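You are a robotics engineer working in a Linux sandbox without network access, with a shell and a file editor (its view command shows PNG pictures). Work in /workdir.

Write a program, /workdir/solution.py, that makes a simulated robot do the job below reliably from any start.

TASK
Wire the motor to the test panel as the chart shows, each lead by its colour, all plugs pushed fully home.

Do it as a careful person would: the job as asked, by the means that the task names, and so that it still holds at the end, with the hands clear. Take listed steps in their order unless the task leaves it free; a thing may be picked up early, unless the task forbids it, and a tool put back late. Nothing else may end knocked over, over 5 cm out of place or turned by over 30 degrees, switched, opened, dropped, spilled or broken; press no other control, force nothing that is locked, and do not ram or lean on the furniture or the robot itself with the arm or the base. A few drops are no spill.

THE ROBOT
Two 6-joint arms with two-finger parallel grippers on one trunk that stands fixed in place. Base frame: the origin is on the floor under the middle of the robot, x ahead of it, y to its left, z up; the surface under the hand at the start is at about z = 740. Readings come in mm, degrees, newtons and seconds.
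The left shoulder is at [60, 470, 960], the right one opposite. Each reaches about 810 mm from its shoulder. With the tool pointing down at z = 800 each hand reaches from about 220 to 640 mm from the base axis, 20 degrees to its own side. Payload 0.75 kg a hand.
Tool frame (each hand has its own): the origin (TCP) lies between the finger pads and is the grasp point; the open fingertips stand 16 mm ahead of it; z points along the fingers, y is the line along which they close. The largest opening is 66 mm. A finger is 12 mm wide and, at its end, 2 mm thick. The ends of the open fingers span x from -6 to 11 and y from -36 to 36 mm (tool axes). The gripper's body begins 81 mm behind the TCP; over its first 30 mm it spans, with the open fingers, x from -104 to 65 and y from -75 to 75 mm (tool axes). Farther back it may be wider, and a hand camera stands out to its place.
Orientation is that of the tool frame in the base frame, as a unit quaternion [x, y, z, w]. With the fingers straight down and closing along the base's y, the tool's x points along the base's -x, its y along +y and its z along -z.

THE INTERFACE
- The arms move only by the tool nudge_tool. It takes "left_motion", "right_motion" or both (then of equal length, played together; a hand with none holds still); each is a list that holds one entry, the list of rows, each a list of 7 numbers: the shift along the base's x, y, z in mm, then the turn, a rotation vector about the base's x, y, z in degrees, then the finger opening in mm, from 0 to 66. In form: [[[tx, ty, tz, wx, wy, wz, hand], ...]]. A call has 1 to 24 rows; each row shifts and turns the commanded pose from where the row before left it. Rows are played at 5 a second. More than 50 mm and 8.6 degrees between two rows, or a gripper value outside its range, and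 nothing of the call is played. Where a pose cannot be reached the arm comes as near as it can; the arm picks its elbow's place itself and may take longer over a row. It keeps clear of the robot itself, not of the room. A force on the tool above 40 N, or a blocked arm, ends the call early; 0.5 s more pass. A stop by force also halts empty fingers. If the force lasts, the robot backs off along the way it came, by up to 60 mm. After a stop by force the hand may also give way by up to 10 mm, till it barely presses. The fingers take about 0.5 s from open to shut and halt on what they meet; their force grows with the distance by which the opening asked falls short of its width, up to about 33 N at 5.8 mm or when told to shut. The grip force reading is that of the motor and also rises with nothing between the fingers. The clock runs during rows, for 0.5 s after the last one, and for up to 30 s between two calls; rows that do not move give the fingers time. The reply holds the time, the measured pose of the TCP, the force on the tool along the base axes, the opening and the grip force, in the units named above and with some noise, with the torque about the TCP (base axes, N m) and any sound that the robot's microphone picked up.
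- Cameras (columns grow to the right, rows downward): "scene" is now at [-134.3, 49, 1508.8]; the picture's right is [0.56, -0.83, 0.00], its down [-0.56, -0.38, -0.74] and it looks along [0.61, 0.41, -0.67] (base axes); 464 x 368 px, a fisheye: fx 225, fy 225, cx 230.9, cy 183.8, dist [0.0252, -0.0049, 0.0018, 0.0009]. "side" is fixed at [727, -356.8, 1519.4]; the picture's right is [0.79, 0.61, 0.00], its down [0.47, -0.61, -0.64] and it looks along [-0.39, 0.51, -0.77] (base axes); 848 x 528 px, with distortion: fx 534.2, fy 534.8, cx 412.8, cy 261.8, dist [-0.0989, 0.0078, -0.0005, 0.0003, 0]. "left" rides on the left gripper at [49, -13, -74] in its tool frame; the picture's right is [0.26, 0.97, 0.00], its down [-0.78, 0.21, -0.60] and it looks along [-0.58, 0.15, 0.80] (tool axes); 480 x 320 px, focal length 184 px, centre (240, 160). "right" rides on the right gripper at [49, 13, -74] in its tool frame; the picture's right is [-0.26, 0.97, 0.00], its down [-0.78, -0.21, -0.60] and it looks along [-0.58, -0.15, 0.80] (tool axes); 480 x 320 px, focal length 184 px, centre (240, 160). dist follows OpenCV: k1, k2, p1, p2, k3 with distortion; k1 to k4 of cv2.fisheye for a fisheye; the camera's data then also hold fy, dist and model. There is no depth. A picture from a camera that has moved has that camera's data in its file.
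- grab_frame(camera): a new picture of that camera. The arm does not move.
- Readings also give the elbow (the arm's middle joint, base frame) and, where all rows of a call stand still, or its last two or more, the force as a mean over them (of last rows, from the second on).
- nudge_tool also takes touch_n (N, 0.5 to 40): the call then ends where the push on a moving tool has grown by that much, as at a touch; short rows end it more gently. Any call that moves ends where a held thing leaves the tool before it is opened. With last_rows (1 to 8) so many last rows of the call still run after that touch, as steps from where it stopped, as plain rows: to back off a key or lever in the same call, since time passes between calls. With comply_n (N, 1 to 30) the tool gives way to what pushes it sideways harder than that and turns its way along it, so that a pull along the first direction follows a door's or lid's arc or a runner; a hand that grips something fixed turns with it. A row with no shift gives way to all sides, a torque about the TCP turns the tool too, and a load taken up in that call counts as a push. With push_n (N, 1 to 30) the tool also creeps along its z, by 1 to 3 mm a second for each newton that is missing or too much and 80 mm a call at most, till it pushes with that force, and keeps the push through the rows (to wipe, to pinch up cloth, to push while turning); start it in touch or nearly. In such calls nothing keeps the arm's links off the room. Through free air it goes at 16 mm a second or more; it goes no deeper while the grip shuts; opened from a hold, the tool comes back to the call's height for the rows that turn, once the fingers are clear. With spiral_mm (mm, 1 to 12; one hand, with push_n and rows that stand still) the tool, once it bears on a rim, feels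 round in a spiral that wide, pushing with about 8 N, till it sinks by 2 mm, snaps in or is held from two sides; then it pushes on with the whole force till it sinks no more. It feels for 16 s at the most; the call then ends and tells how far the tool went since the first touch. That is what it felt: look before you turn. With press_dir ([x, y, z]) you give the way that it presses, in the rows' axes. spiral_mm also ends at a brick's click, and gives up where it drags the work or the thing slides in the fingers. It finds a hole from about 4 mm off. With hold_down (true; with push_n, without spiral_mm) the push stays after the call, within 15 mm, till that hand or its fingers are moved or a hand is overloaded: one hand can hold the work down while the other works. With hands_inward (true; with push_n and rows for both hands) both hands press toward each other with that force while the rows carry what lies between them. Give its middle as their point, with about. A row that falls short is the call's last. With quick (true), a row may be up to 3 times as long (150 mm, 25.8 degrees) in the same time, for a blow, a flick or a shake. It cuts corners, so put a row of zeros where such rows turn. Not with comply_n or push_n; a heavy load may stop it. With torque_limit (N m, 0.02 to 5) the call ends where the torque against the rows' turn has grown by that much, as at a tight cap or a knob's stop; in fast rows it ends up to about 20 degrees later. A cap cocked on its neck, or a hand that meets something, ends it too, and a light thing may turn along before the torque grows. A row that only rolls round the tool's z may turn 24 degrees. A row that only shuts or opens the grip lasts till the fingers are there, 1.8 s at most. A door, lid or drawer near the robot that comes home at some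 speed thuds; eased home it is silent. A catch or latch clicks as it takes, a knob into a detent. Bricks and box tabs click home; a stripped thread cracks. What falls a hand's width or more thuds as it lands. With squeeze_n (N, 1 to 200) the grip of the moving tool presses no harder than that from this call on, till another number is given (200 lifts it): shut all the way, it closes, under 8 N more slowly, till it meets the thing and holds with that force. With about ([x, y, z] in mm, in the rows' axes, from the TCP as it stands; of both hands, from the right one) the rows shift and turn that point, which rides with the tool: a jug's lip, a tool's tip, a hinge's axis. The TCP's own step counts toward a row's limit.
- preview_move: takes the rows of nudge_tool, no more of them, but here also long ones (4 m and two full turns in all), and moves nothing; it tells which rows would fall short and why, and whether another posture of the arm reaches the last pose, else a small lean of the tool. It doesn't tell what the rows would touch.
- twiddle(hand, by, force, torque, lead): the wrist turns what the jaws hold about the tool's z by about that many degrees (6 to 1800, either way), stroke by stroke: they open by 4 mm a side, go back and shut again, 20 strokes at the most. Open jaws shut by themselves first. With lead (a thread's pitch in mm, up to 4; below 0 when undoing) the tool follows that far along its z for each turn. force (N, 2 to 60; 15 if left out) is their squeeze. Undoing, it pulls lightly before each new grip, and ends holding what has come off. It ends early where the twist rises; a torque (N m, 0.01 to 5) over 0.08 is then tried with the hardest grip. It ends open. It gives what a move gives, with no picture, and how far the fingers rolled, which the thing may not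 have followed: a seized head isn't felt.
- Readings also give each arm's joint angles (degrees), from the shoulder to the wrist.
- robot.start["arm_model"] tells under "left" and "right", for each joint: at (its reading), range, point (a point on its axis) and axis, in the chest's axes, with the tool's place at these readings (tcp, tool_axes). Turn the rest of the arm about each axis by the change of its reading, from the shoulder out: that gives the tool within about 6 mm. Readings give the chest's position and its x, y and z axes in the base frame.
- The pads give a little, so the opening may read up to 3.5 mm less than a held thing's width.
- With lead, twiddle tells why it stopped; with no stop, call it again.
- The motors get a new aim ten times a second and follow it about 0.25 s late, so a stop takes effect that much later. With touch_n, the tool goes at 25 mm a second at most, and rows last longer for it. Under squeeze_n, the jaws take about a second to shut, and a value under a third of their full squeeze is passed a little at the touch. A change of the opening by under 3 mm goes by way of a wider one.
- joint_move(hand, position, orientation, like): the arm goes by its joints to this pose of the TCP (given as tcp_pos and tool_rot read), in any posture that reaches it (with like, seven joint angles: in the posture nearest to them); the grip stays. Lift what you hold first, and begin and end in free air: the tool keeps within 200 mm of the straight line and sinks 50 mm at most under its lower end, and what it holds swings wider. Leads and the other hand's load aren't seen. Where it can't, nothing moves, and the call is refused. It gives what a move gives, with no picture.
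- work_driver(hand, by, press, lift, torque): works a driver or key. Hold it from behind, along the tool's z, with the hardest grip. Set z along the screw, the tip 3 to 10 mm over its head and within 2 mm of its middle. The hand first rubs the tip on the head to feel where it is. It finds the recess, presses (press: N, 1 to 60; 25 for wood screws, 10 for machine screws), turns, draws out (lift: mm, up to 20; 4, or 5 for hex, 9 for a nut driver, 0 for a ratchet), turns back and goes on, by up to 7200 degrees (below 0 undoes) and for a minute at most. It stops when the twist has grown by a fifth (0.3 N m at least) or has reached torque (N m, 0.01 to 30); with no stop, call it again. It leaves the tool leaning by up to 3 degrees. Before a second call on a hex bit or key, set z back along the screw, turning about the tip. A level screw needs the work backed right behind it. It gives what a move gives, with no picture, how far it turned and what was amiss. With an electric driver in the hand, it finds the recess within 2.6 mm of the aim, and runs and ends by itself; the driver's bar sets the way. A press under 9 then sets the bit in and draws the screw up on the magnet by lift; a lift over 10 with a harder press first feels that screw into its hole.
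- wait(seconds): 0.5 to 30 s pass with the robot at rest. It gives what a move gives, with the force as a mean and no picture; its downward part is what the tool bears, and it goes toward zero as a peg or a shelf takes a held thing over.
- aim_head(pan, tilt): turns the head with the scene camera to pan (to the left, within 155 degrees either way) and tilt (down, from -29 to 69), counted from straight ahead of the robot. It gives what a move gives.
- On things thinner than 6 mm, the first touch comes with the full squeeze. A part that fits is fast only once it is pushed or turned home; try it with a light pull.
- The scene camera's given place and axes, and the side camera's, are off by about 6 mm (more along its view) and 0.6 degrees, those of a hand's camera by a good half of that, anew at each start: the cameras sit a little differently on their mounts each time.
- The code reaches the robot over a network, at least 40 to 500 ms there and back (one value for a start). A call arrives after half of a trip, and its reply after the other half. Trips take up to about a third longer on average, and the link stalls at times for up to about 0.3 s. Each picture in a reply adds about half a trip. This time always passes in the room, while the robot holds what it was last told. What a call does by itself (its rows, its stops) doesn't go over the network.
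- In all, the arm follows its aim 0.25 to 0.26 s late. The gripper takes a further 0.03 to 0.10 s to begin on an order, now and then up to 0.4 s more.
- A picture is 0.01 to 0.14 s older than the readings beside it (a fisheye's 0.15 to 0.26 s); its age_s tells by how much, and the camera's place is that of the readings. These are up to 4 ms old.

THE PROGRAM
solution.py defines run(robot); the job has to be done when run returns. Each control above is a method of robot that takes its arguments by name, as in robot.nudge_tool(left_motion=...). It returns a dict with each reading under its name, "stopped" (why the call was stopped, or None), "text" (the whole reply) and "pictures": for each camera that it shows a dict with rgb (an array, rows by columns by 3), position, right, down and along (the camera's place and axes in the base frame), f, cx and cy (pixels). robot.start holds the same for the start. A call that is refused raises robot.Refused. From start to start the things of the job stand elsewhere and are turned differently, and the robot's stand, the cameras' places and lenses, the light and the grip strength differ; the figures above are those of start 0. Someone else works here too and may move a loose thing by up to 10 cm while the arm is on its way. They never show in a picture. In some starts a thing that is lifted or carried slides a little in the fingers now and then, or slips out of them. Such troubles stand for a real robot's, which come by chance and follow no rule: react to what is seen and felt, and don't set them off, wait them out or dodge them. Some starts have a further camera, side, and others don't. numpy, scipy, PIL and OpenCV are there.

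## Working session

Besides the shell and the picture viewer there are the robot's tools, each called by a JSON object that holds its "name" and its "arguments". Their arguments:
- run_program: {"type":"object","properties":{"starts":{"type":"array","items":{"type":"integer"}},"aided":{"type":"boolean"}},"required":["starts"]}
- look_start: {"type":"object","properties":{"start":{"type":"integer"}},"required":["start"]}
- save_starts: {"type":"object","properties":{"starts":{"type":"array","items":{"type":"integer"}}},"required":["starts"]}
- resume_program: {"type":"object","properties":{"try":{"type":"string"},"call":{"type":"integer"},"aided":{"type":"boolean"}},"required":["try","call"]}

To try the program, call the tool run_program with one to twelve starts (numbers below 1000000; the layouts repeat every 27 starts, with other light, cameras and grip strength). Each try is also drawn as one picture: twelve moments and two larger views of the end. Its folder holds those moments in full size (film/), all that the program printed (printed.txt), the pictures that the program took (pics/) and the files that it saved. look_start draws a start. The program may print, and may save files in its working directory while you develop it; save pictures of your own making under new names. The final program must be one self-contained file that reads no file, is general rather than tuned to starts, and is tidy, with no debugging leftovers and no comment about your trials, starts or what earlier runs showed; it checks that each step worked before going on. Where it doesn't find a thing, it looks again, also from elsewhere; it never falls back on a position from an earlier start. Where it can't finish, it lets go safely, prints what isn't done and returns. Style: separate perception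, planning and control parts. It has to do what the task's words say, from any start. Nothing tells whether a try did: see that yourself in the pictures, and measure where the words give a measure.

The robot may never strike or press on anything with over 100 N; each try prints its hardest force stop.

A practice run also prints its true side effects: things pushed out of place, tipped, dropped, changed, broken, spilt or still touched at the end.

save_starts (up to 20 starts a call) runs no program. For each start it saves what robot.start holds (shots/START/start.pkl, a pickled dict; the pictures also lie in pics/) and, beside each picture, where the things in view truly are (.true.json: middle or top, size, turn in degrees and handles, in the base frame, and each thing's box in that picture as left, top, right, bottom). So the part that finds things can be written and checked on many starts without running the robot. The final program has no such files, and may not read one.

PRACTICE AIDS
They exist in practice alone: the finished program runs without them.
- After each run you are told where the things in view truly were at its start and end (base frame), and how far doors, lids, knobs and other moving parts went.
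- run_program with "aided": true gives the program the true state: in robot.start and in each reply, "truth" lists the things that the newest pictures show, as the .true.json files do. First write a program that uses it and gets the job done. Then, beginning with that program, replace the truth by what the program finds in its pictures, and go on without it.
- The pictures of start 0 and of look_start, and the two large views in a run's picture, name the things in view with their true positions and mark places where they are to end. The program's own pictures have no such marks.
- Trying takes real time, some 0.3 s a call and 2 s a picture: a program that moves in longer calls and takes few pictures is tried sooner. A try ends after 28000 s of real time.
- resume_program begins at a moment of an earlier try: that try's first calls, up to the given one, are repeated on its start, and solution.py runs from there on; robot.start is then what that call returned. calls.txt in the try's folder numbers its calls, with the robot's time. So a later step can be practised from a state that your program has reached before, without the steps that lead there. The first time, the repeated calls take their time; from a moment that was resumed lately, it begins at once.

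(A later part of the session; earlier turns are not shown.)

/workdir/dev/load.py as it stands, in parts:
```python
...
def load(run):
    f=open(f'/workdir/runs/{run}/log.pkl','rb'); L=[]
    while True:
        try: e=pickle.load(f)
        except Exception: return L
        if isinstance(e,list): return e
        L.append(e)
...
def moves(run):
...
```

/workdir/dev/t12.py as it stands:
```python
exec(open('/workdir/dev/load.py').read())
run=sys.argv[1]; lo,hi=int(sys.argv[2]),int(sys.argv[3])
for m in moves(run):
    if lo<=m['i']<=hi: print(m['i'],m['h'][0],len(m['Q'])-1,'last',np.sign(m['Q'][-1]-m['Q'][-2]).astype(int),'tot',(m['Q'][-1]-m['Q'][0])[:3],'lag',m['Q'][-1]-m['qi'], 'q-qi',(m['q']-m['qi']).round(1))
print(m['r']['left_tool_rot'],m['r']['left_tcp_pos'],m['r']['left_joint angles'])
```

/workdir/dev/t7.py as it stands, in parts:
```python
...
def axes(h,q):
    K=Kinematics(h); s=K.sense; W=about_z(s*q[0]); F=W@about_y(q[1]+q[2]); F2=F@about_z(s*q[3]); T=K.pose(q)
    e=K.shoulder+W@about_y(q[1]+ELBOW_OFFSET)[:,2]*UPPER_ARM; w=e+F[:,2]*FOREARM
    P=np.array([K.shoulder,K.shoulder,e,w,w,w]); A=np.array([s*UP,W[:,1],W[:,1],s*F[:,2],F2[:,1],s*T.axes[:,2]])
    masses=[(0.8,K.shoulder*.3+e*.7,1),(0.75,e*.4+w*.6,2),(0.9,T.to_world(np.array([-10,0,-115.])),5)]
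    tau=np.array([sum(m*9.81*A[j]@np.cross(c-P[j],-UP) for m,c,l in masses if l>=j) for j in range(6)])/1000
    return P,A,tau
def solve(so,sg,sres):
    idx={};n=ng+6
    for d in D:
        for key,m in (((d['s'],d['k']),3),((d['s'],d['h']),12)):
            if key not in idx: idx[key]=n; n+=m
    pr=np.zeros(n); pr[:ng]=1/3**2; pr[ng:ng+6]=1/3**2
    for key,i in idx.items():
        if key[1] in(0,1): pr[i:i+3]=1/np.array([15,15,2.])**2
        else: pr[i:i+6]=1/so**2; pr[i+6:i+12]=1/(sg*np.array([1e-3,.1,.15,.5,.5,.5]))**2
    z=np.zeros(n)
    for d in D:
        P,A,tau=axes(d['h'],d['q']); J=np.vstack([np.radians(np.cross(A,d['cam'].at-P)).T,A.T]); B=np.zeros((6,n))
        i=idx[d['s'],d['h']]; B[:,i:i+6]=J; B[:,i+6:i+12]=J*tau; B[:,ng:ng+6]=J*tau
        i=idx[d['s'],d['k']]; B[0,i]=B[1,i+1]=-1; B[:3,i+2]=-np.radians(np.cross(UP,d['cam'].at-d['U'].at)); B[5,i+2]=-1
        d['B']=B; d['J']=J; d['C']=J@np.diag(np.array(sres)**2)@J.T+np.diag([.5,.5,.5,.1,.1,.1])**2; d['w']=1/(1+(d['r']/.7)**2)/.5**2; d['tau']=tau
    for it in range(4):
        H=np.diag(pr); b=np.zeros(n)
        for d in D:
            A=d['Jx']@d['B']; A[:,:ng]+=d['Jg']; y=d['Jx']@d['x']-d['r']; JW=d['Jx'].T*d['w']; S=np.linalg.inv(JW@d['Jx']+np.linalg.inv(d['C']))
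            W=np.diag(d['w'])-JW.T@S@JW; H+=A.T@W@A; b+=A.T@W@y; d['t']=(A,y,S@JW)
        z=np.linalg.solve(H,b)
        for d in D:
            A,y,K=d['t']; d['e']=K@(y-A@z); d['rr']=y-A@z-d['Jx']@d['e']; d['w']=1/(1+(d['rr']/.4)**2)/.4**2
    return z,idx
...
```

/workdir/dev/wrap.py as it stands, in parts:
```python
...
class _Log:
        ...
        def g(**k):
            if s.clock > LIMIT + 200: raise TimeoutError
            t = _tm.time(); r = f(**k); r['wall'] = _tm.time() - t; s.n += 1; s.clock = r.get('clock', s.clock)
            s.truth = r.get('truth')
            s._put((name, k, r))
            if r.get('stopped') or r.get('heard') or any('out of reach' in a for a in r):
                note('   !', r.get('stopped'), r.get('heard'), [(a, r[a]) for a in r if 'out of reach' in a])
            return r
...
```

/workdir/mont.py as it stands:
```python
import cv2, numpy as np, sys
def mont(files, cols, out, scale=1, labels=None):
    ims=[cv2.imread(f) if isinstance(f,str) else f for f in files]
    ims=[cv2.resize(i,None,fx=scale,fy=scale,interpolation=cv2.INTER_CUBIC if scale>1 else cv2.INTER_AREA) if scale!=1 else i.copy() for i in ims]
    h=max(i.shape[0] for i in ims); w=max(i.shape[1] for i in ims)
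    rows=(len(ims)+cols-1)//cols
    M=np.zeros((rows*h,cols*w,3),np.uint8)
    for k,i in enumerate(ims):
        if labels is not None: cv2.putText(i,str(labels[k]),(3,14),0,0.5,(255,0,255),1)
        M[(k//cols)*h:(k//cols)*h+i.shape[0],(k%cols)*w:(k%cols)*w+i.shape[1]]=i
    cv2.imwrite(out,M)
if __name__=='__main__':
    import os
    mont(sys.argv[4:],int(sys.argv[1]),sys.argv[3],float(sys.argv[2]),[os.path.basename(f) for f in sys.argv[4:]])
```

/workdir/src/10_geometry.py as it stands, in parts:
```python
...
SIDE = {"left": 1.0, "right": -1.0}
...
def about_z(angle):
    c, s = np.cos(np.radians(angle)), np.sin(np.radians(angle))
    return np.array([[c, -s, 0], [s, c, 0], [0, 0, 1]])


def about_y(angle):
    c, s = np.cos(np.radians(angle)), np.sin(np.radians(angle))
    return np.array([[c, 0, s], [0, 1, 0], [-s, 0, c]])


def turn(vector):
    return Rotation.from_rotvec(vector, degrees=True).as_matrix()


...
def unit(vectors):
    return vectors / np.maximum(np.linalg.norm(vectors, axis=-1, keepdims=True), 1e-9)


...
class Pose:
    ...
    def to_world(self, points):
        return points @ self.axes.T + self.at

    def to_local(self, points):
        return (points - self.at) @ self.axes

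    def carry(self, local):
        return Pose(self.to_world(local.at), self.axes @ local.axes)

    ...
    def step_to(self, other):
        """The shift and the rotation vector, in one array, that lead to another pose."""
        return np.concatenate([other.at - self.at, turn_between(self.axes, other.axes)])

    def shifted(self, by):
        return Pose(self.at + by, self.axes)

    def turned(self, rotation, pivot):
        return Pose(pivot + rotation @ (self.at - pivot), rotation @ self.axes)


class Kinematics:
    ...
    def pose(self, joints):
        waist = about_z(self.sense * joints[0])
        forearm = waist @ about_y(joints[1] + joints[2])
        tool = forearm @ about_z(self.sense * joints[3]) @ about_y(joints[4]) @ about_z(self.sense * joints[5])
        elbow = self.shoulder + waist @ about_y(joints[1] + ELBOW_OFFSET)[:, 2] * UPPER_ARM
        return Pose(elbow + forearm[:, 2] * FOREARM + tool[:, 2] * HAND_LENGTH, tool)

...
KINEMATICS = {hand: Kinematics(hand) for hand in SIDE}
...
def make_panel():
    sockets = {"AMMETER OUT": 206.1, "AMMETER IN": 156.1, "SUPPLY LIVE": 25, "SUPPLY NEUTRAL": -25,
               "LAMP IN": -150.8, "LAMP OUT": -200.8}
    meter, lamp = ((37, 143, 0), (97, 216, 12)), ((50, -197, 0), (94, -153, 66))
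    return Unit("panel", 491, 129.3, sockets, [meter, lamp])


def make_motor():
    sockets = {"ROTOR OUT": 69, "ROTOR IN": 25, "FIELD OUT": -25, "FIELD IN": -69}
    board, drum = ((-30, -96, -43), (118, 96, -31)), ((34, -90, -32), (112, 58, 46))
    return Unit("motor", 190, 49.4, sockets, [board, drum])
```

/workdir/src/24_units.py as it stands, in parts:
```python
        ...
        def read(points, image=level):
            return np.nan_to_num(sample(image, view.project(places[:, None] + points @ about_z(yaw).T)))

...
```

View /workdir/tmp/a.png

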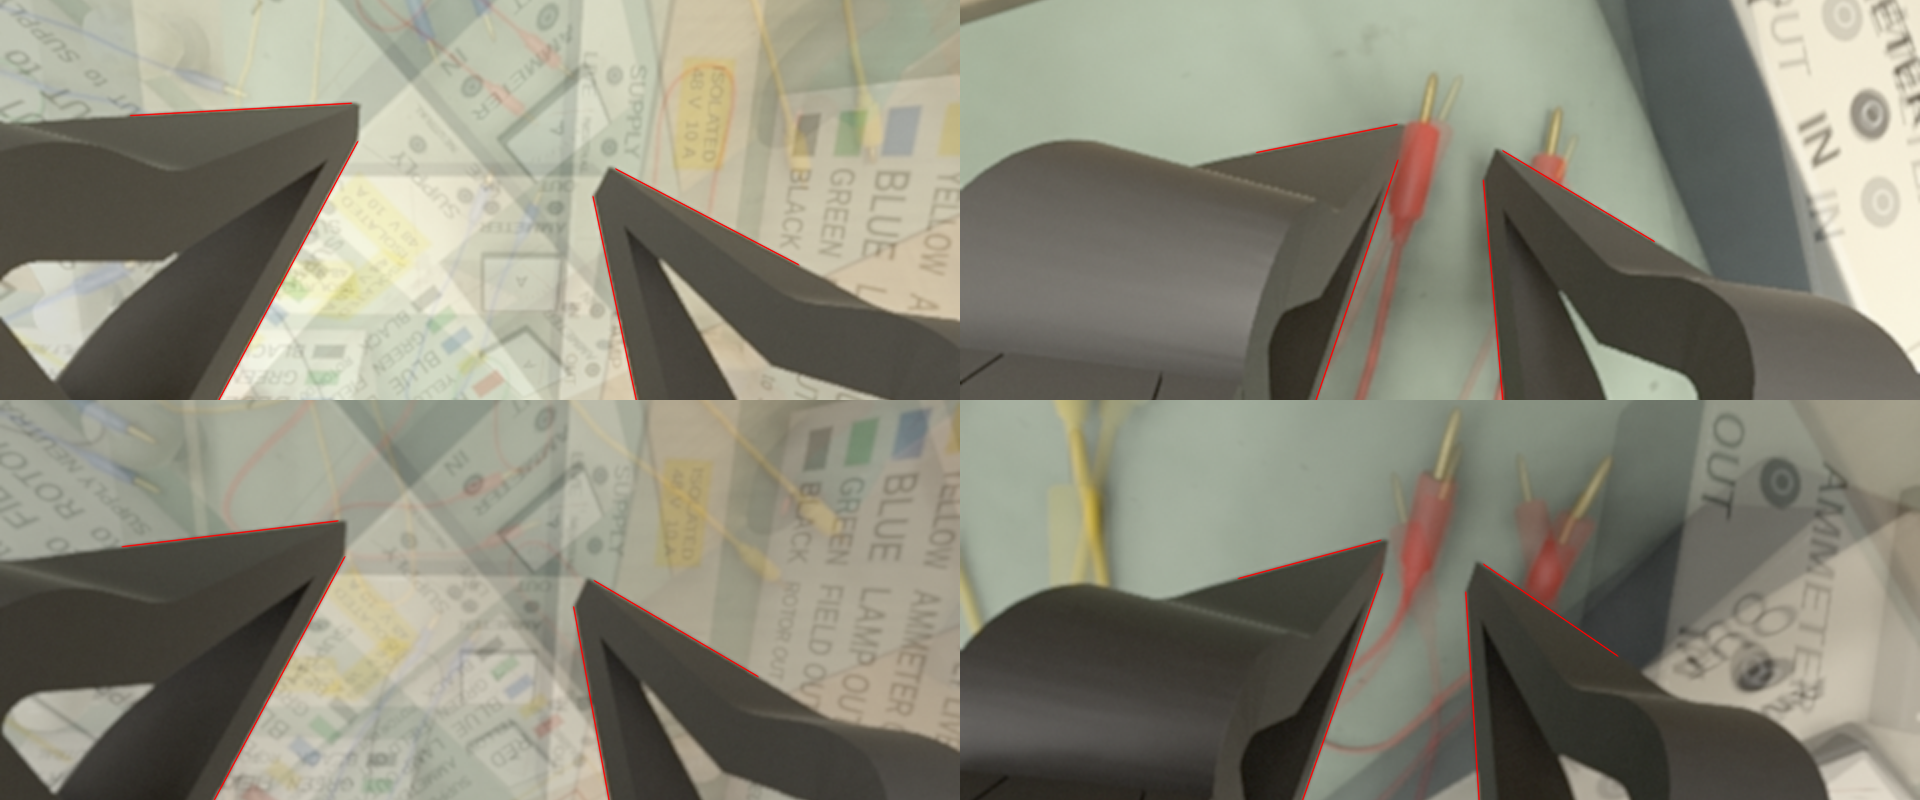

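```bash
cd /workdir && cat > dev/t14.py <<'E'
exec(open('/workdir/dev/load.py').read())
D=pickle.load(open('/workdir/tmp/ba.pkl','rb'))
PIV=np.array([5.,0,0]); UN=[make_panel(),make_motor()]
HP=dict(j=6,rot=3,sh=3,f=1,base=3,tilt=2,link=2,sag=3,gain=6)
def feat(o):
    u=UN[o['j']]; p=o['pts']; F=np.zeros((len(p),3,12)); ring=p[:,2]>.5; (fr,ri,fl),(re,le,_)=u.deck
    F[~ring&(abs(p[:,0]-fr)<.1)&(p[:,2]>-1),0,0]=1; F[abs(p[:,0]-re)<.1,0,1]=1; F[abs(p[:,1]-le)<.1,1,2]=1; F[abs(p[:,1]-ri)<.1,1,3]=1; F[p[:,2]<-1,2,4]=1
    for k,y in enumerate(u.sockets.values()):
        s=ring&(abs(p[:,1]-y)<8); F[s,1,6+k]=1; F[s,:2,5]=unit(p[s,:2]-[0,y])
    return F
def solve(O,U,play=np.array([.12,.1,.12,.3,.2,.3]),first=None,dims=1e-3,dim0=np.zeros(24),**S):
    S={**dict(j=[1,.6,.7,2.5,1.5,3]),**S}; hs=np.concatenate([np.ones(n)*S.get(k,1e-3) for k,n in HP.items()]); m=len(hs); ix=dict(zip(HP,np.split(np.arange(m),np.cumsum(list(HP.values()))[:-1])))
    sig=np.concatenate([[10,10,2]*2,np.ones(24)*dims,hs,hs]); x=np.zeros(len(sig)); n=len(x)
    ids=sorted({o['i'] for o in O if not first or o['i']<=first}); pl={i:np.zeros(6) for i in ids}
    for o in O: o['F']=feat(o)
    def res(o,x,p):
        u=x[3*o['j']:3*o['j']+3]; hx=x[30:30+m] if o['h']=='left' else x[30+m:]; g=lambda k:hx[ix[k]]
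        up=Pose(U[o['j']][0]+[u[0],u[1],0],about_z(u[2])@U[o['j']][1]); mo=Pose(*o['mount']).turned(turn(g('rot')),PIV).shifted(g('sh'))
        q=o['q']; K=KINEMATICS[o['h']]; t=K.pose(q); rad=unit((t.at-K.shoulder)*[1,1,0]); a,b,c=np.sin(np.radians(q[1]+11)),np.sin(np.radians(q[1]+q[2])),t.axes[:,2]@rad
        sag=np.array([0,*(g('sag')[:2]*[a+.7*b+.2*c,b+.3*c]),0,g('sag')[2]*c,0])
        q=q+g('j')+p+sag+g('gain')/100*(q-[20,20,80,0,70,0]); t=K.pose(q); W=about_z(K.sense*q[0])
        t=t.shifted(W@about_y(q[1]+11)[:,2]*g('link')[0]+W@about_y(q[1]+q[2])[:,2]*g('link')[1]).turned(turn([*g('tilt'),0]),K.shoulder).shifted(g('base'))
        cam=t.carry(mo); l=cam.to_local(up.to_world(o['pts']+o['F']@(x[6:30]+dim0)[12*o['j']:][:12])); pn=l[:,:2]/l[:,2:]
        px=pn*184*(1+g('f')/100)+[239.5,159.5]
        return ((px-o['px'])*o['nr']).sum(1)/.7
    for it in range(3):
        H=np.diag(1/sig**2); g=-x/sig**2; keep={}; cost=(x**2/sig**2).sum(); ld=0; rr=[]
        for i in ids:
            os_=[o for o in O if o['i']==i]; f=lambda x,p: np.concatenate([res(o,x,p) for o in os_]); r=f(x,pl[i]); rr.append(r*.7)
            if it==0:
                J=np.zeros((len(r),n)); b=30 if os_[0]['h']=='left' else 30+m
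                for k in [*range(30),*range(b,b+m)]:
                    if sig[k]>.011: J[:,k]=(f(x+np.eye(n)[k]*1e-3,pl[i])-r)*1e3
                os_[0]['J']=J,np.array([(f(x,pl[i]+e*1e-3)-r)*1e3 for e in np.eye(6)]).T
            J,K=os_[0]['J']
            A=np.linalg.inv(K.T@K+np.diag(1/play**2)); gp=-K.T@r-pl[i]/play**2; B=K.T@J
            H+=J.T@J-B.T@A@B; g+=-J.T@r-B.T@A@gp; keep[i]=A,gp,B; cost+=r@r+(pl[i]**2/play**2).sum(); ld+=-np.linalg.slogdet(A)[1]+2*np.log(play).sum()
        d=np.linalg.solve(H,g); x=x+d
        for i in ids: A,gp,B=keep[i]; pl[i]=pl[i]+A@(gp-B@d)
    return x,cost+ld+np.linalg.slogdet(H)[1]+2*np.log(sig).sum(),np.array(list(pl.values())),np.concatenate(rr).std(),{k:np.array([x[30+ix[k]],x[30+m+ix[k]]]) for k in S}
if __name__=='__main__':
    X=np.array([solve(O,U,rot=.3,sh=2,base=2,dims=1.5)[0][6:30] for O,U,T in D.values()]); d0=X.mean(0); print(d0.reshape(2,12),X.std(0).reshape(2,12),sep='\n')
    B=None
    for k in ({},dict(rot=.3),dict(rot=.3,f=.7),dict(rot=.3,sh=2),dict(rot=.3,base=2),dict(rot=.3,tilt=.3),dict(rot=.3,link=2),dict(rot=.3,sag=.4),dict(rot=.3,gain=.4)):
        R=[solve(O,U,dim0=d0,**k) for O,U,T in D.values()]; c=np.array([r[1] for r in R]); B=c if B is None else B
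        print(k,(c-B).round(),(c-B).sum().round())
        if k: V=np.array([r[4][list(k)[-1]].ravel() for r in R]); print('    mean',V.mean(0),'sd',V.std(0),'first',V[0])
E
time python3 dev/t14.py 2>&1 | sed 's/  */ /g'
```

```text
[[-0.45 -0.28 -0.41 0.35 0.35 0. -0.41 -0.49 0.27 0.18 0.65 0.54]
 [-0.35 0.49 0.52 -0.04 0. 0.02 0.37 0.28 0.14 0.02 0. 0. ]]
[[0.22 0.39 0.56 0.89 0.47 0.1 0.57 0.57 0.56 0.55 0.59 0.67]
 [0.31 0.27 0.4 0.43 0. 0.11 0.41 0.39 0.38 0.43 0. 0. ]]
{} [0. 0. 0. 0. 0. 0. 0. 0. 0. 0.] 0.0
{'rot': 0.3} [-53. -19. -44. 1. -24. -1. -9. 40. 33. -34.] -112.0
 mean [ 0.08 0.1 0.02 -0.11 0.1 -0.02] sd [0.15 0.17 0.03 0.16 0.14 0.03] first [ 0.13 0.11 0.04 -0.14 0.19 0.02]
{'rot': 0.3, 'f': 0.7} [-56. -18. -47. 3. -34. -14. -9. 35. -17. -20.] -178.0
 mean [-0.17 0.06] sd [0.12 0.3 ] first [-0.2 0.3]
{'rot': 0.3, 'sh': 2} [-33. -46. 5. 18. -32. -8. 41. 86. 77. -11.] 95.0
 mean [-0.06 -0.15 -0.72 -0.03 0.1 -0.28] sd [0.22 0.22 1.1 0.35 0.59 1.16] first [-0.1 -0.54 -2.21 -0.06 -0.96 -1.17]
{'rot': 0.3, 'base': 2} [-118. -41. -48. 1. -26. -31. -0. 125. 4. -35.] -168.0
 mean [ 0.07 0.15 0.94 -0.25 -0.13 -0.04] sd [0.25 1.28 1.31 0.27 1.17 1.04] first [ 0.43 -0.47 2.95 -0.54 0.29 0.61]
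{'rot': 0.3, 'tilt': 0.3} [-96. -18. -38. 1. -14. -1. -27. 170. 66. -29.] 15.0
 mean [0.05 0.03 0.02 0.13] sd [0.15 0.18 0.13 0.13] first [-0.18 0.46 0.08 0.12]
{'rot': 0.3, 'link': 2} [-117. -28. -48. 4. -23. -17. -9. 45. 44. -28.] -178.0
 mean [ 0.94 0.12 -0.16 -0.01] sd [0.74 0.59 1.55 0.71] first [ 2.37 0.53 0.58 -0.01]
{'rot': 0.3, 'sag': 0.4} [-57. -21. -39. 5. -17. -6. -7. 44. 19. -35.] -114.0
 mean [ 0.05 -0.1 -0.09 0. 0.04 -0.1 ] sd [0.09 0.26 0.1 0.09 0.12 0.15] first [-0.03 -0.63 -0.2 -0.09 0.02 0.02]
{'rot': 0.3, 'gain': 0.4} [-102. -25. -40. 8. -20. -5. 0. 31. 55. -33.] -129.0
 mean [ 0.3 0.17 0.04 -0.13 0. -0.02 0.08 0.01 -0.02 -0.11 0.06 -0.02] sd [0.22 0.18 0.17 0.14 0.23 0.08 0.2 0.1 0.11 0.09 0.15 0.08] first [ 0.8 0.36 0.32 -0.46 0.14 -0.14 0.09 -0.03 0.08 -0.11 -0.07 0.02]
real	0m16.510s
user	0m32.523s
sys	0m0.096s
```

```bash
cd /workdir && python3 - <<'E'
s=open('dev/t14.py').read()
s=s.replace("gain=6)","gain=6,flex=5,lash=5)").replace("if it==0:","if it<2:").replace("for it in range(3)","for it in range(4)")
s=s.replace("q=q+g('j')+p+sag","q=q+np.r_[0,g('flex')*o['tq']+g('lash')*np.tanh(o['tq']*8)]+g('j')+p+sag")
s=s.replace("for o in O: o['F']=feat(o)","for o in O: o['F']=feat(o); o['tq']=torque(o)")
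s=s.replace("def solve(","""def torque(o):
    K=KINEMATICS[o['h']]
    def V(q):
        t=K.pose(q); e=about_y(q[1]+11)[2,2]*306; w=e+about_y(q[1]+q[2])[2,2]*300
        return .8*e*.6+.8*(e+w)/2+.9*(t.to_world(np.array([5,0,-110.]))[2]-960)
    return -np.array([(V(o['q']+e*.1)-V(o['q']))*573 for e in np.eye(6)[1:]])/[900,450,80,80,4.5]
def solve(""")
s=s[:s.index("if __name__")]+"""
d0=np.array([-.3,-.4,-.9,.9,.3,0,-1.1,-1.1,0,0,.8,.8,-.3,.4,.1,-.1,0,0,0,0,0,0,0,0])
if __name__=='__main__':
    B=None
    for k in (dict(rot=.3),dict(rot=.3,f=.7),dict(rot=.3,sh=2),dict(rot=.3,base=2),dict(rot=.3,tilt=.3),dict(rot=.3,link=2),dict(rot=.3,gain=.4),dict(rot=.3,flex=.4),dict(rot=.3,lash=.3)):
        R=[solve(O,U,dim0=d0,**k) for O,U,T in D.values()]; c=np.array([r[1] for r in R]); B=c if B is None else B
        print(k,(c-B).round(),(c-B).sum().round())
        if k: V=np.array([r[4][list(k)[-1]].ravel() for r in R]); print('    mean',V.mean(0),'sd',V.std(0),'first',V[0])
    print(np.array([r[4]['j'].ravel() for r in R]))
"""
open('dev/t14.py','w').write(s)
E
time OMP_NUM_THREADS=1 python3 dev/t14.py 2>&1 | sed 's/  */ /g'
```

```text
{'rot': 0.3} [0. 0. 0. 0. 0. 0. 0. 0. 0. 0.] 0.0
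 mean [ 0.08 0.12 0.01 -0.12 0.12 -0.01] sd [0.16 0.17 0.03 0.16 0.14 0.03] first [ 0.11 0.11 0.04 -0.18 0.22 0.02]
{'rot': 0.3, 'f': 0.7} [-3. -3. 4. 3. -4. -5. 3. 3. 5. 2.] 5.0
 mean [-0.2 0.15] sd [0.14 0.32] first [-0.21 0.38]
{'rot': 0.3, 'sh': 2} [-121. -43. 11. 11. 7. 9. 8. 12. 15. 11.] -81.0
 mean [-0.22 -0.11 -0.77 -0.21 0.07 -0.15] sd [0.18 0.22 1.26 0.32 0.6 1.13] first [-0.07 -0.59 -2.74 -0.17 -1.07 -1.45]
{'rot': 0.3, 'base': 2} [-130. -33. -9. -3. 0. -12. 1. -2. 2. 2.] -185.0
 mean [ 0.11 -0.3 1.13 -0.27 0.27 -0.18] sd [0.25 1.3 1.44 0.26 1.19 0.95] first [ 0.5 -0.93 3.64 -0.55 0.7 0.71]
{'rot': 0.3, 'tilt': 0.3} [-31. -1. -3. -2. 3. -1. 0. -3. 3. -1.] -36.0
 mean [ 0.11 0.07 -0.01 0.11] sd [0.14 0.2 0.13 0.13] first [-0.12 0.54 0.05 0.11]
{'rot': 0.3, 'link': 2} [-93. -15. -4. 0. 5. -7. 3. 2. 7. 5.] -97.0
 mean [ 0.79 -0.27 0.07 0.13] sd [0.99 0.52 1.57 0.69] first [ 2.51 -0.15 1.1 0.1 ]
{'rot': 0.3, 'gain': 0.4} [-56. -10. 7. 8. 11. 4. 7. 9. 12. 3.] -5.0
 mean [ 0.21 0.09 -0.07 -0.18 -0.07 -0.05 0.01 0. -0.02 -0.09 0.01 -0.02] sd [0.31 0.2 0.16 0.16 0.25 0.09 0.16 0.12 0.11 0.08 0.13 0.08] first [ 0.95 0.33 0.16 -0.53 0.13 -0.14 0.06 0.02 0.09 -0.11 -0.13 0.02]
{'rot': 0.3, 'flex': 0.4} [-27. -2. 4. 3. 5. 3. 2. 5. 5. -1.] -2.0
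 mean [ 0.04 -0.07 0.24 0.11 -0.01 0.01 -0.01 0.13 0.07 -0.01] sd [0.13 0.29 0.27 0.13 0.05 0.1 0.11 0.11 0.12 0.05] first [ 0.02 -0.63 0.97 0.41 0.08 -0.02 0. 0.15 0.08 -0.09]
{'rot': 0.3, 'lash': 0.3} [-23. 5. 8. 9. 7. 5. 5. 8. 5. -1.] 28.0
 mean [-0. 0.02 0.12 0.07 -0.02 0.03 -0.03 0.09 0.04 -0.01] sd [0.04 0.04 0.11 0.07 0.05 0.05 0.07 0.07 0.06 0.04] first [-0.02 0.01 0.37 0.16 0.09 -0.02 0. 0.14 0.04 -0.06]
[[-0.84 -0.11 0.12 1.03 2.7 0.21 1.28 -0.06 0.01 -1.56 -0.72 0.22]
 [-0.18 -0.02 -0.2 -0.48 0.18 1.72 0.9 0.49 -0.77 -1.49 -0.33 -0.44]
 [-0.65 -0.14 0.32 0.43 0.15 -7.37 -1.25 0.28 -0.61 4.33 0.47 -1.16]
 [ 0.64 -0.03 0.28 -2.5 -0.23 -0.12 1.42 0.02 0.08 -1.95 -1.73 -4.45]
 [ 0.11 -0.06 0.14 -0.42 -0.7 2.23 0.62 0.02 0.07 -1.48 -1. -0.71]
 [-0.55 0.04 0.09 0.55 0.17 -7.33 -1.37 0.15 -0.39 4.29 0.25 -1.21]
 [ 0.46 0.04 0.18 -2.37 -0.02 -0.41 1.38 0.19 -0.18 -1.99 -1.62 -4.75]
 [-0.45 0.16 -0.01 -0.15 0.76 -0.77 1.29 0.13 -0.06 -1.43 -1.99 -0.28]
 [-0.55 0.29 -0.39 0.32 0.3 3.02 0.91 0.28 -0.36 -0.9 -2.31 -0.9 ]
 [-1.35 -0.28 0.49 2.82 0.86 -0.65 -0.11 -0.19 0.71 1.07 -0.57 2.68]]
real	0m34.921s
user	0m34.771s
sys	0m0.109s
```

```bash
cd /workdir && cat > dev/t16.py <<'E'
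exec(open('/workdir/dev/load.py').read())
for run in ['007_start0','008_start0','009_start0']:
    try: M=moves(run)
    except Exception as e: print(run,e); continue
    for a,m,b in zip(M,M[1:],M[2:]):
        if m['r']['stopped']:
            print(run,m['i'],{k:v for k,v in m['k'].items() if 'motion' not in k},m['r']['stopped'][:230]); h=m['h']
            print('   ',a['pose'].at,m['pose'].at,m['r'][h+'_force'],'next cmd',b['sent'].at-m['sent'].at,'moved',b['pose'].at-m['pose'].at,b['r'][h+'_force'])
for s in range(0,27,3):
    r=pickle.load(open(f'shots/{s}/start.pkl','rb')); print(r['left_tool_rot'],r['right_tool_rot'],r['left_tcp_pos'],r['left_width'])
E
python3 dev/t16.py;  python3 dev/t12.py 011_start0 166 192 | cut -c1-120
```

```text
007_start0 6 {'touch_n': 3} stopped in row 5 (left hand): the force on the tool changed by as much as was asked; the commanded pose now lies on the row's line, as far along as the tool got
    [486.7 411.8 808.4] [488.3 413.2 805. ] [1.4, 0.6, -1.2] next cmd [0. 0. 0.] moved [-0.7  0.1 -8.4] [-8.4, 5.2, 18.6]
008_start0 22 {} stopped in row 1 (left hand): the force on the tool passed its limit at 40 N (the readings are from after the stop); the commanded pose is now the measured one
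    [493.2 410.5 795. ] [493.2 410.1 795.5] [-8.4, 2.4, 6.9] next cmd [0. 0. 0.] moved [0.7 1.2 1.3] [-2.7, -0.4, 3.1]
[0.001, 1.0, 0.003, -0.005] [-0.001, 1.0, -0.004, -0.003] [348.2, 231.3, 1041.7] 66.0
[0.001, 1.0, 0.005, -0.004] [-0.001, 1.0, -0.003, -0.004] [347.0, 68.9, 975.3] 66.0
[0.001, 1.0, 0.002, -0.005] [-0.001, 1.0, -0.006, -0.004] [391.4, 295.2, 1087.6] 65.9
[0.001, 1.0, 0.005, -0.003] [0.0, 1.0, -0.005, -0.003] [340.2, 99.8, 1027.6] 66.1
[0.001, 1.0, 0.005, -0.004] [-0.001, 1.0, -0.005, -0.003] [324.9, 142.0, 1052.4] 66.0
[0.001, 1.0, 0.005, -0.004] [0.0, 1.0, -0.005, -0.003] [381.7, 171.2, 976.2] 65.9
[0.001, 1.0, 0.006, -0.003] [-0.001, 1.0, -0.003, -0.003] [346.9, 71.6, 1020.2] 66.0
[0.001, 1.0, 0.005, -0.003] [-0.001, 1.0, -0.003, -0.004] [322.8, 145.2, 1003.5] 65.9
[0.0, 1.0, 0.004, -0.005] [-0.001, 1.0, -0.005, -0.004] [322.3, 146.4, 1000.8] 66.0
166 l 6 last [ 1 -1  1  1 -1  1] tot [  0.91 -31.4   16.51] lag [ 0.27 -2.31  1.25 -0.09 -1.57  0.88] q-qi [-0.   0.1 -0
168 l 6 last [-1  1  1  1 -1 -1] tot [-41.55   0.38   5.28] lag [-0.58 -0.21  0.83  1.32 -1.06 -0.8 ] q-qi [-0.  -0.  -0
170 l 11 last [-1  1  1 -1 -1  1] tot [ 40.53  26.8  -17.84] lag [ 0.07 -0.09  0.53 -0.07 -1.11  0.65] q-qi [ 0.   0.1 -
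172 l 6 last [ 1  1 -1 -1 -1  1] tot [ 0.13  6.35 -1.45] lag [ 0.29 -0.36  0.03 -0.52 -1.06  1.1 ] q-qi [-0.   0.1 -0.2 
174 l 8 last [-1  1  1 -1 -1  1] tot [-4.65 -8.67  9.46] lag [-0.19 -0.23  0.63 -0.04 -1.14  0.55] q-qi [-0.   0.1 -0.1 
176 l 2 last [-1  1  1 -1 -1 -1] tot [-0.22  0.95  0.18] lag [-0.08 -0.03  0.45 -0.15 -0.9   0.63] q-qi [-0.   0.  -0.  
177 l 4 last [-1  1  1 -1 -1  1] tot [-0.27  2.68  0.16] lag [-0.06  0.34  0.39 -0.12 -1.17  0.84] q-qi [ 0.1  0.1 -0.1 
178 l 1 last [ 0  1 -1 -1  1 -1] tot [ 0.  0. -0.] lag [-0.1   0.3   0.37  0.19 -1.02  0.73] q-qi [ 0.   0.1 -0.1  0.   
179 l 4 last [ 1 -1 -1  1  1 -1] tot [ 0.5  -4.75 -0.5 ] lag [ 0.3  -1.98  0.02  0.18 -0.72  0.56] q-qi [ 0.1  0.  -0.  
181 l 23 last [-1  1 -1 -1 -1  1] tot [ -8.97 -15.63  26.71] lag [ 0.22 -1.42 -0.18 -2.42  1.11  3.04] q-qi [ 0.   0.  -
182 l 7 last [ 1  1  1 -1  1  1] tot [ 0.15  4.51 -0.81] lag [ 0.46  0.27  0.68 -2.12  1.72  2.47] q-qi [-0.1  0.  -0.1 
184 l 7 last [ 1  1  1 -1  1  1] tot [-0.14  0.05  0.59] lag [ 0.23  0.12  0.4  -2.43  1.15  2.78] q-qi [-0.1  0.  -0.1 
185 l 7 last [-1  1  1 -1 -1  1] tot [ 0.05  0.26 -0.46] lag [ 0.33  0.39  0.36 -0.95  1.34  1.55] q-qi [-0.   0.  -0.  
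186 l 7 last [ 1  1 -1 -1 -1  0] tot [-0.2   0.16  0.23] lag [ 0.34  0.27  0.38 -1.8   1.31  2.19] q-qi [-0.   0.  -0.1 
187 l 7 last [-1 -1  1  1  0 -1] tot [ 0.18  0.01 -0.23] lag [ 0.35  0.25  0.37 -1.37  1.17  1.76] q-qi [ 0.   0.1 -0.1 
188 l 5 last [-1  1 -1 -1  1  1] tot [ 0.    1.9  -0.06] lag [ 0.41  0.4   0.25 -1.1   1.11  1.77] q-qi [ 0.1 -0.  -0.1 
189 l 3 last [ 1  1 -1 -1  1  1] tot [0.01 0.87 0.  ] lag [ 0.45  0.7   0.21 -1.11  1.35  1.98] q-qi [ 0.   0.1 -0.   0.
190 l 3 last [ 1  1  1 -1  1  1] tot [0.01 0.85 0.06] lag [ 0.54  0.85  0.21 -0.71  1.39  1.56] q-qi [-0.   0.1 -0.1  0.
191 l 3 last [ 1  1  1 -1  1  1] tot [0.01 0.87 0.01] lag [ 0.43  1.14  0.22 -1.16  1.31  2.06] q-qi [-0.   0.  -0.1  0.
192 l 3 last [ 1  1  1 -1  1  1] tot [0.02 0.85 0.08] lag [ 0.46  1.17  0.36 -1.28  1.32  2.03] q-qi [-0.  -0.  -0.  -0.
[0.017, 1.0, 0.019, 0.006] [340.5, 522.6, 996.3] [-9.3, -13.2, 0.0, 116.7, -2.0, 75.4, -10.7]
```

View /workdir/runs/011_start2/film.png

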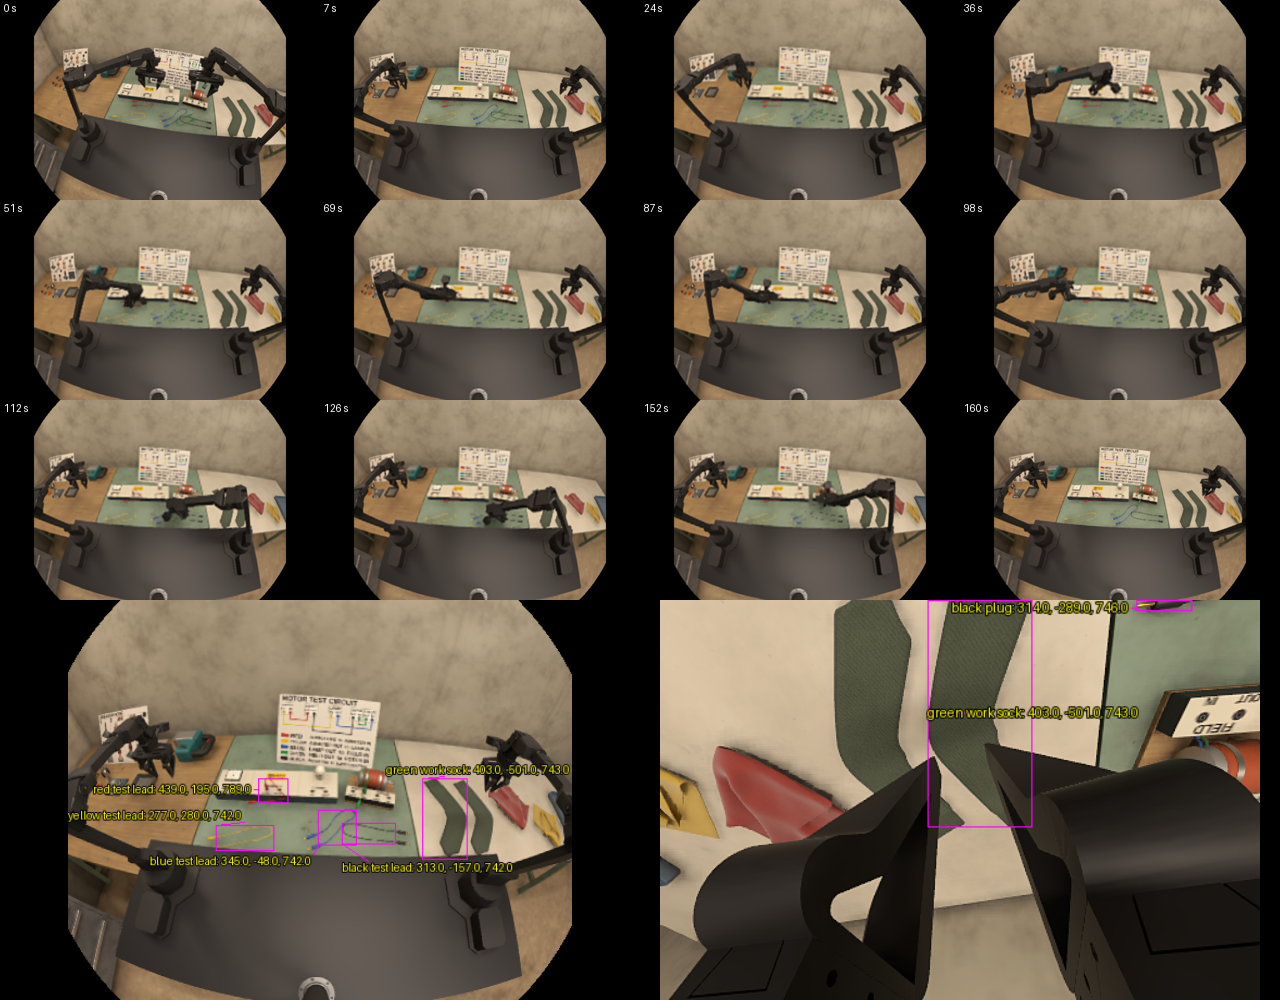

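```bash
cd /workdir && cat > dev/t17.py <<'E'
exec(open('/workdir/dev/load.py').read())
def torque(h,q):
    K=KINEMATICS[h]
    def V(q):
        t=K.pose(q); e=about_y(q[1]+11)[2,2]*306; w=e+about_y(q[1]+q[2])[2,2]*300
        return .8*e*.6+.8*(e+w)/2+.9*(t.to_world(np.array([5,0,-110.]))[2]-960)
    return -np.array([(V(q+e*.1)-V(q))*573 for e in np.eye(6)])/[1,900,450,80,80,4.5]
S=[];G=0
for run in sys.argv[1:]:
    run=run.split('/')[-1]; M=moves(run)
    for h in SIDE:
        for m in M:
            if m['h']!=h: continue
            if m['r']['stopped']: G+=1; continue
            Q=m['Q']; way=np.zeros(6)
            for j in range(6):
                d=Q[-1,j]-Q[::-1,j]; th=[1,3.5,2.6,2,2,2][j]; k=np.nonzero(abs(d)>th)[0]
                if len(k) and (d[:k[0]]*np.sign(d[k[0]])>-1e-3).all(): way[j]=np.sign(d[k[0]])
            if (way!=0).all() and abs(Q[-1]-Q[-2])[:3].max()<.6: S.append((G,h,m,way))
        G+=1
print(len(S)); A=[];b=[]
for g,h,m,way in S:
    K=KINEMATICS[h]; q=m['Q'][-1]; t=K.pose(q); J=np.array([t.step_to(K.pose(q+e*.1))*10 for e in np.eye(6)]).T; tq=torque(h,q)
    O=np.zeros((6,G*6)); O[:3,g*6:g*6+3]=np.eye(3); O[3:,g*6+3:g*6+6]=t.axes; W=np.array([1,1,1,3,3,3.])
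    A.append(np.hstack([J*way,J*tq,J*way*abs(tq),O])*W[:,None]); b.append(m['pose'].step_to(m['sent'])*W)
A=np.concatenate(A);b=np.concatenate(b)
for name,p in (('fric',[1]*6+[1e-3]*12),('+grav',[1]*12+[1e-3]*6),('+loadfric',[1]*18)):
    sig=np.r_[p,np.tile([4,4,4,.6,.6,.6],G)]; x=np.linalg.solve(A.T@A+np.diag(1/sig**2),A.T@b)
    print(name,((A@x-b).reshape(-1,6)/W).std(0),'raw',(b.reshape(-1,6)/W).std(0)); print(x[:18].reshape(3,6))
print(x[18:].reshape(-1,6)[:12])
E
python3 dev/t17.py runs/011_start*
```

```text
102
fric [0.54 0.65 0.69 0.17 0.14 0.14] raw [2.68 1.92 3.04 0.61 0.66 0.54]
[[ 0.16 -0.18  0.42  0.28  0.29  0.28]
 [ 0.   -0.   -0.   -0.   -0.    0.  ]
 [ 0.   -0.   -0.    0.   -0.   -0.  ]]
+grav [0.49 0.63 0.59 0.13 0.12 0.14] raw [2.68 1.92 3.04 0.61 0.66 0.54]
[[ 0.17  0.83  0.44  0.17  0.27  0.26]
 [ 0.   -0.89 -0.93 -0.68 -0.2   0.08]
 [ 0.    0.   -0.    0.   -0.   -0.  ]]
+loadfric [0.48 0.62 0.59 0.13 0.11 0.14] raw [2.68 1.92 3.04 0.61 0.66 0.54]
[[ 0.17  0.49  0.47  0.16  0.33  0.27]
 [ 0.   -1.17 -0.8  -0.5  -0.16  0.17]
 [ 0.    0.68 -0.06  0.23 -0.11 -0.04]]
[[ 0.01  1.9  -4.65 -0.64  0.83 -0.06]
 [-1.88  0.1  -1.83 -0.26 -0.47 -0.31]
 [-0.01  0.84 -1.5   1.11 -0.12  0.1 ]
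 [-0.31  2.21 -3.34 -0.58  0.76  0.09]
 [ 0.    0.    0.    0.    0.    0.  ]
 [-0.03  1.15 -6.87 -0.97  0.74 -0.01]
 [-0.66 -0.41 -4.96  0.92  0.47  0.01]
 [-2.99  1.34 -8.87 -0.98  0.52  0.01]
 [ 0.    0.    0.    0.    0.    0.  ]]
```

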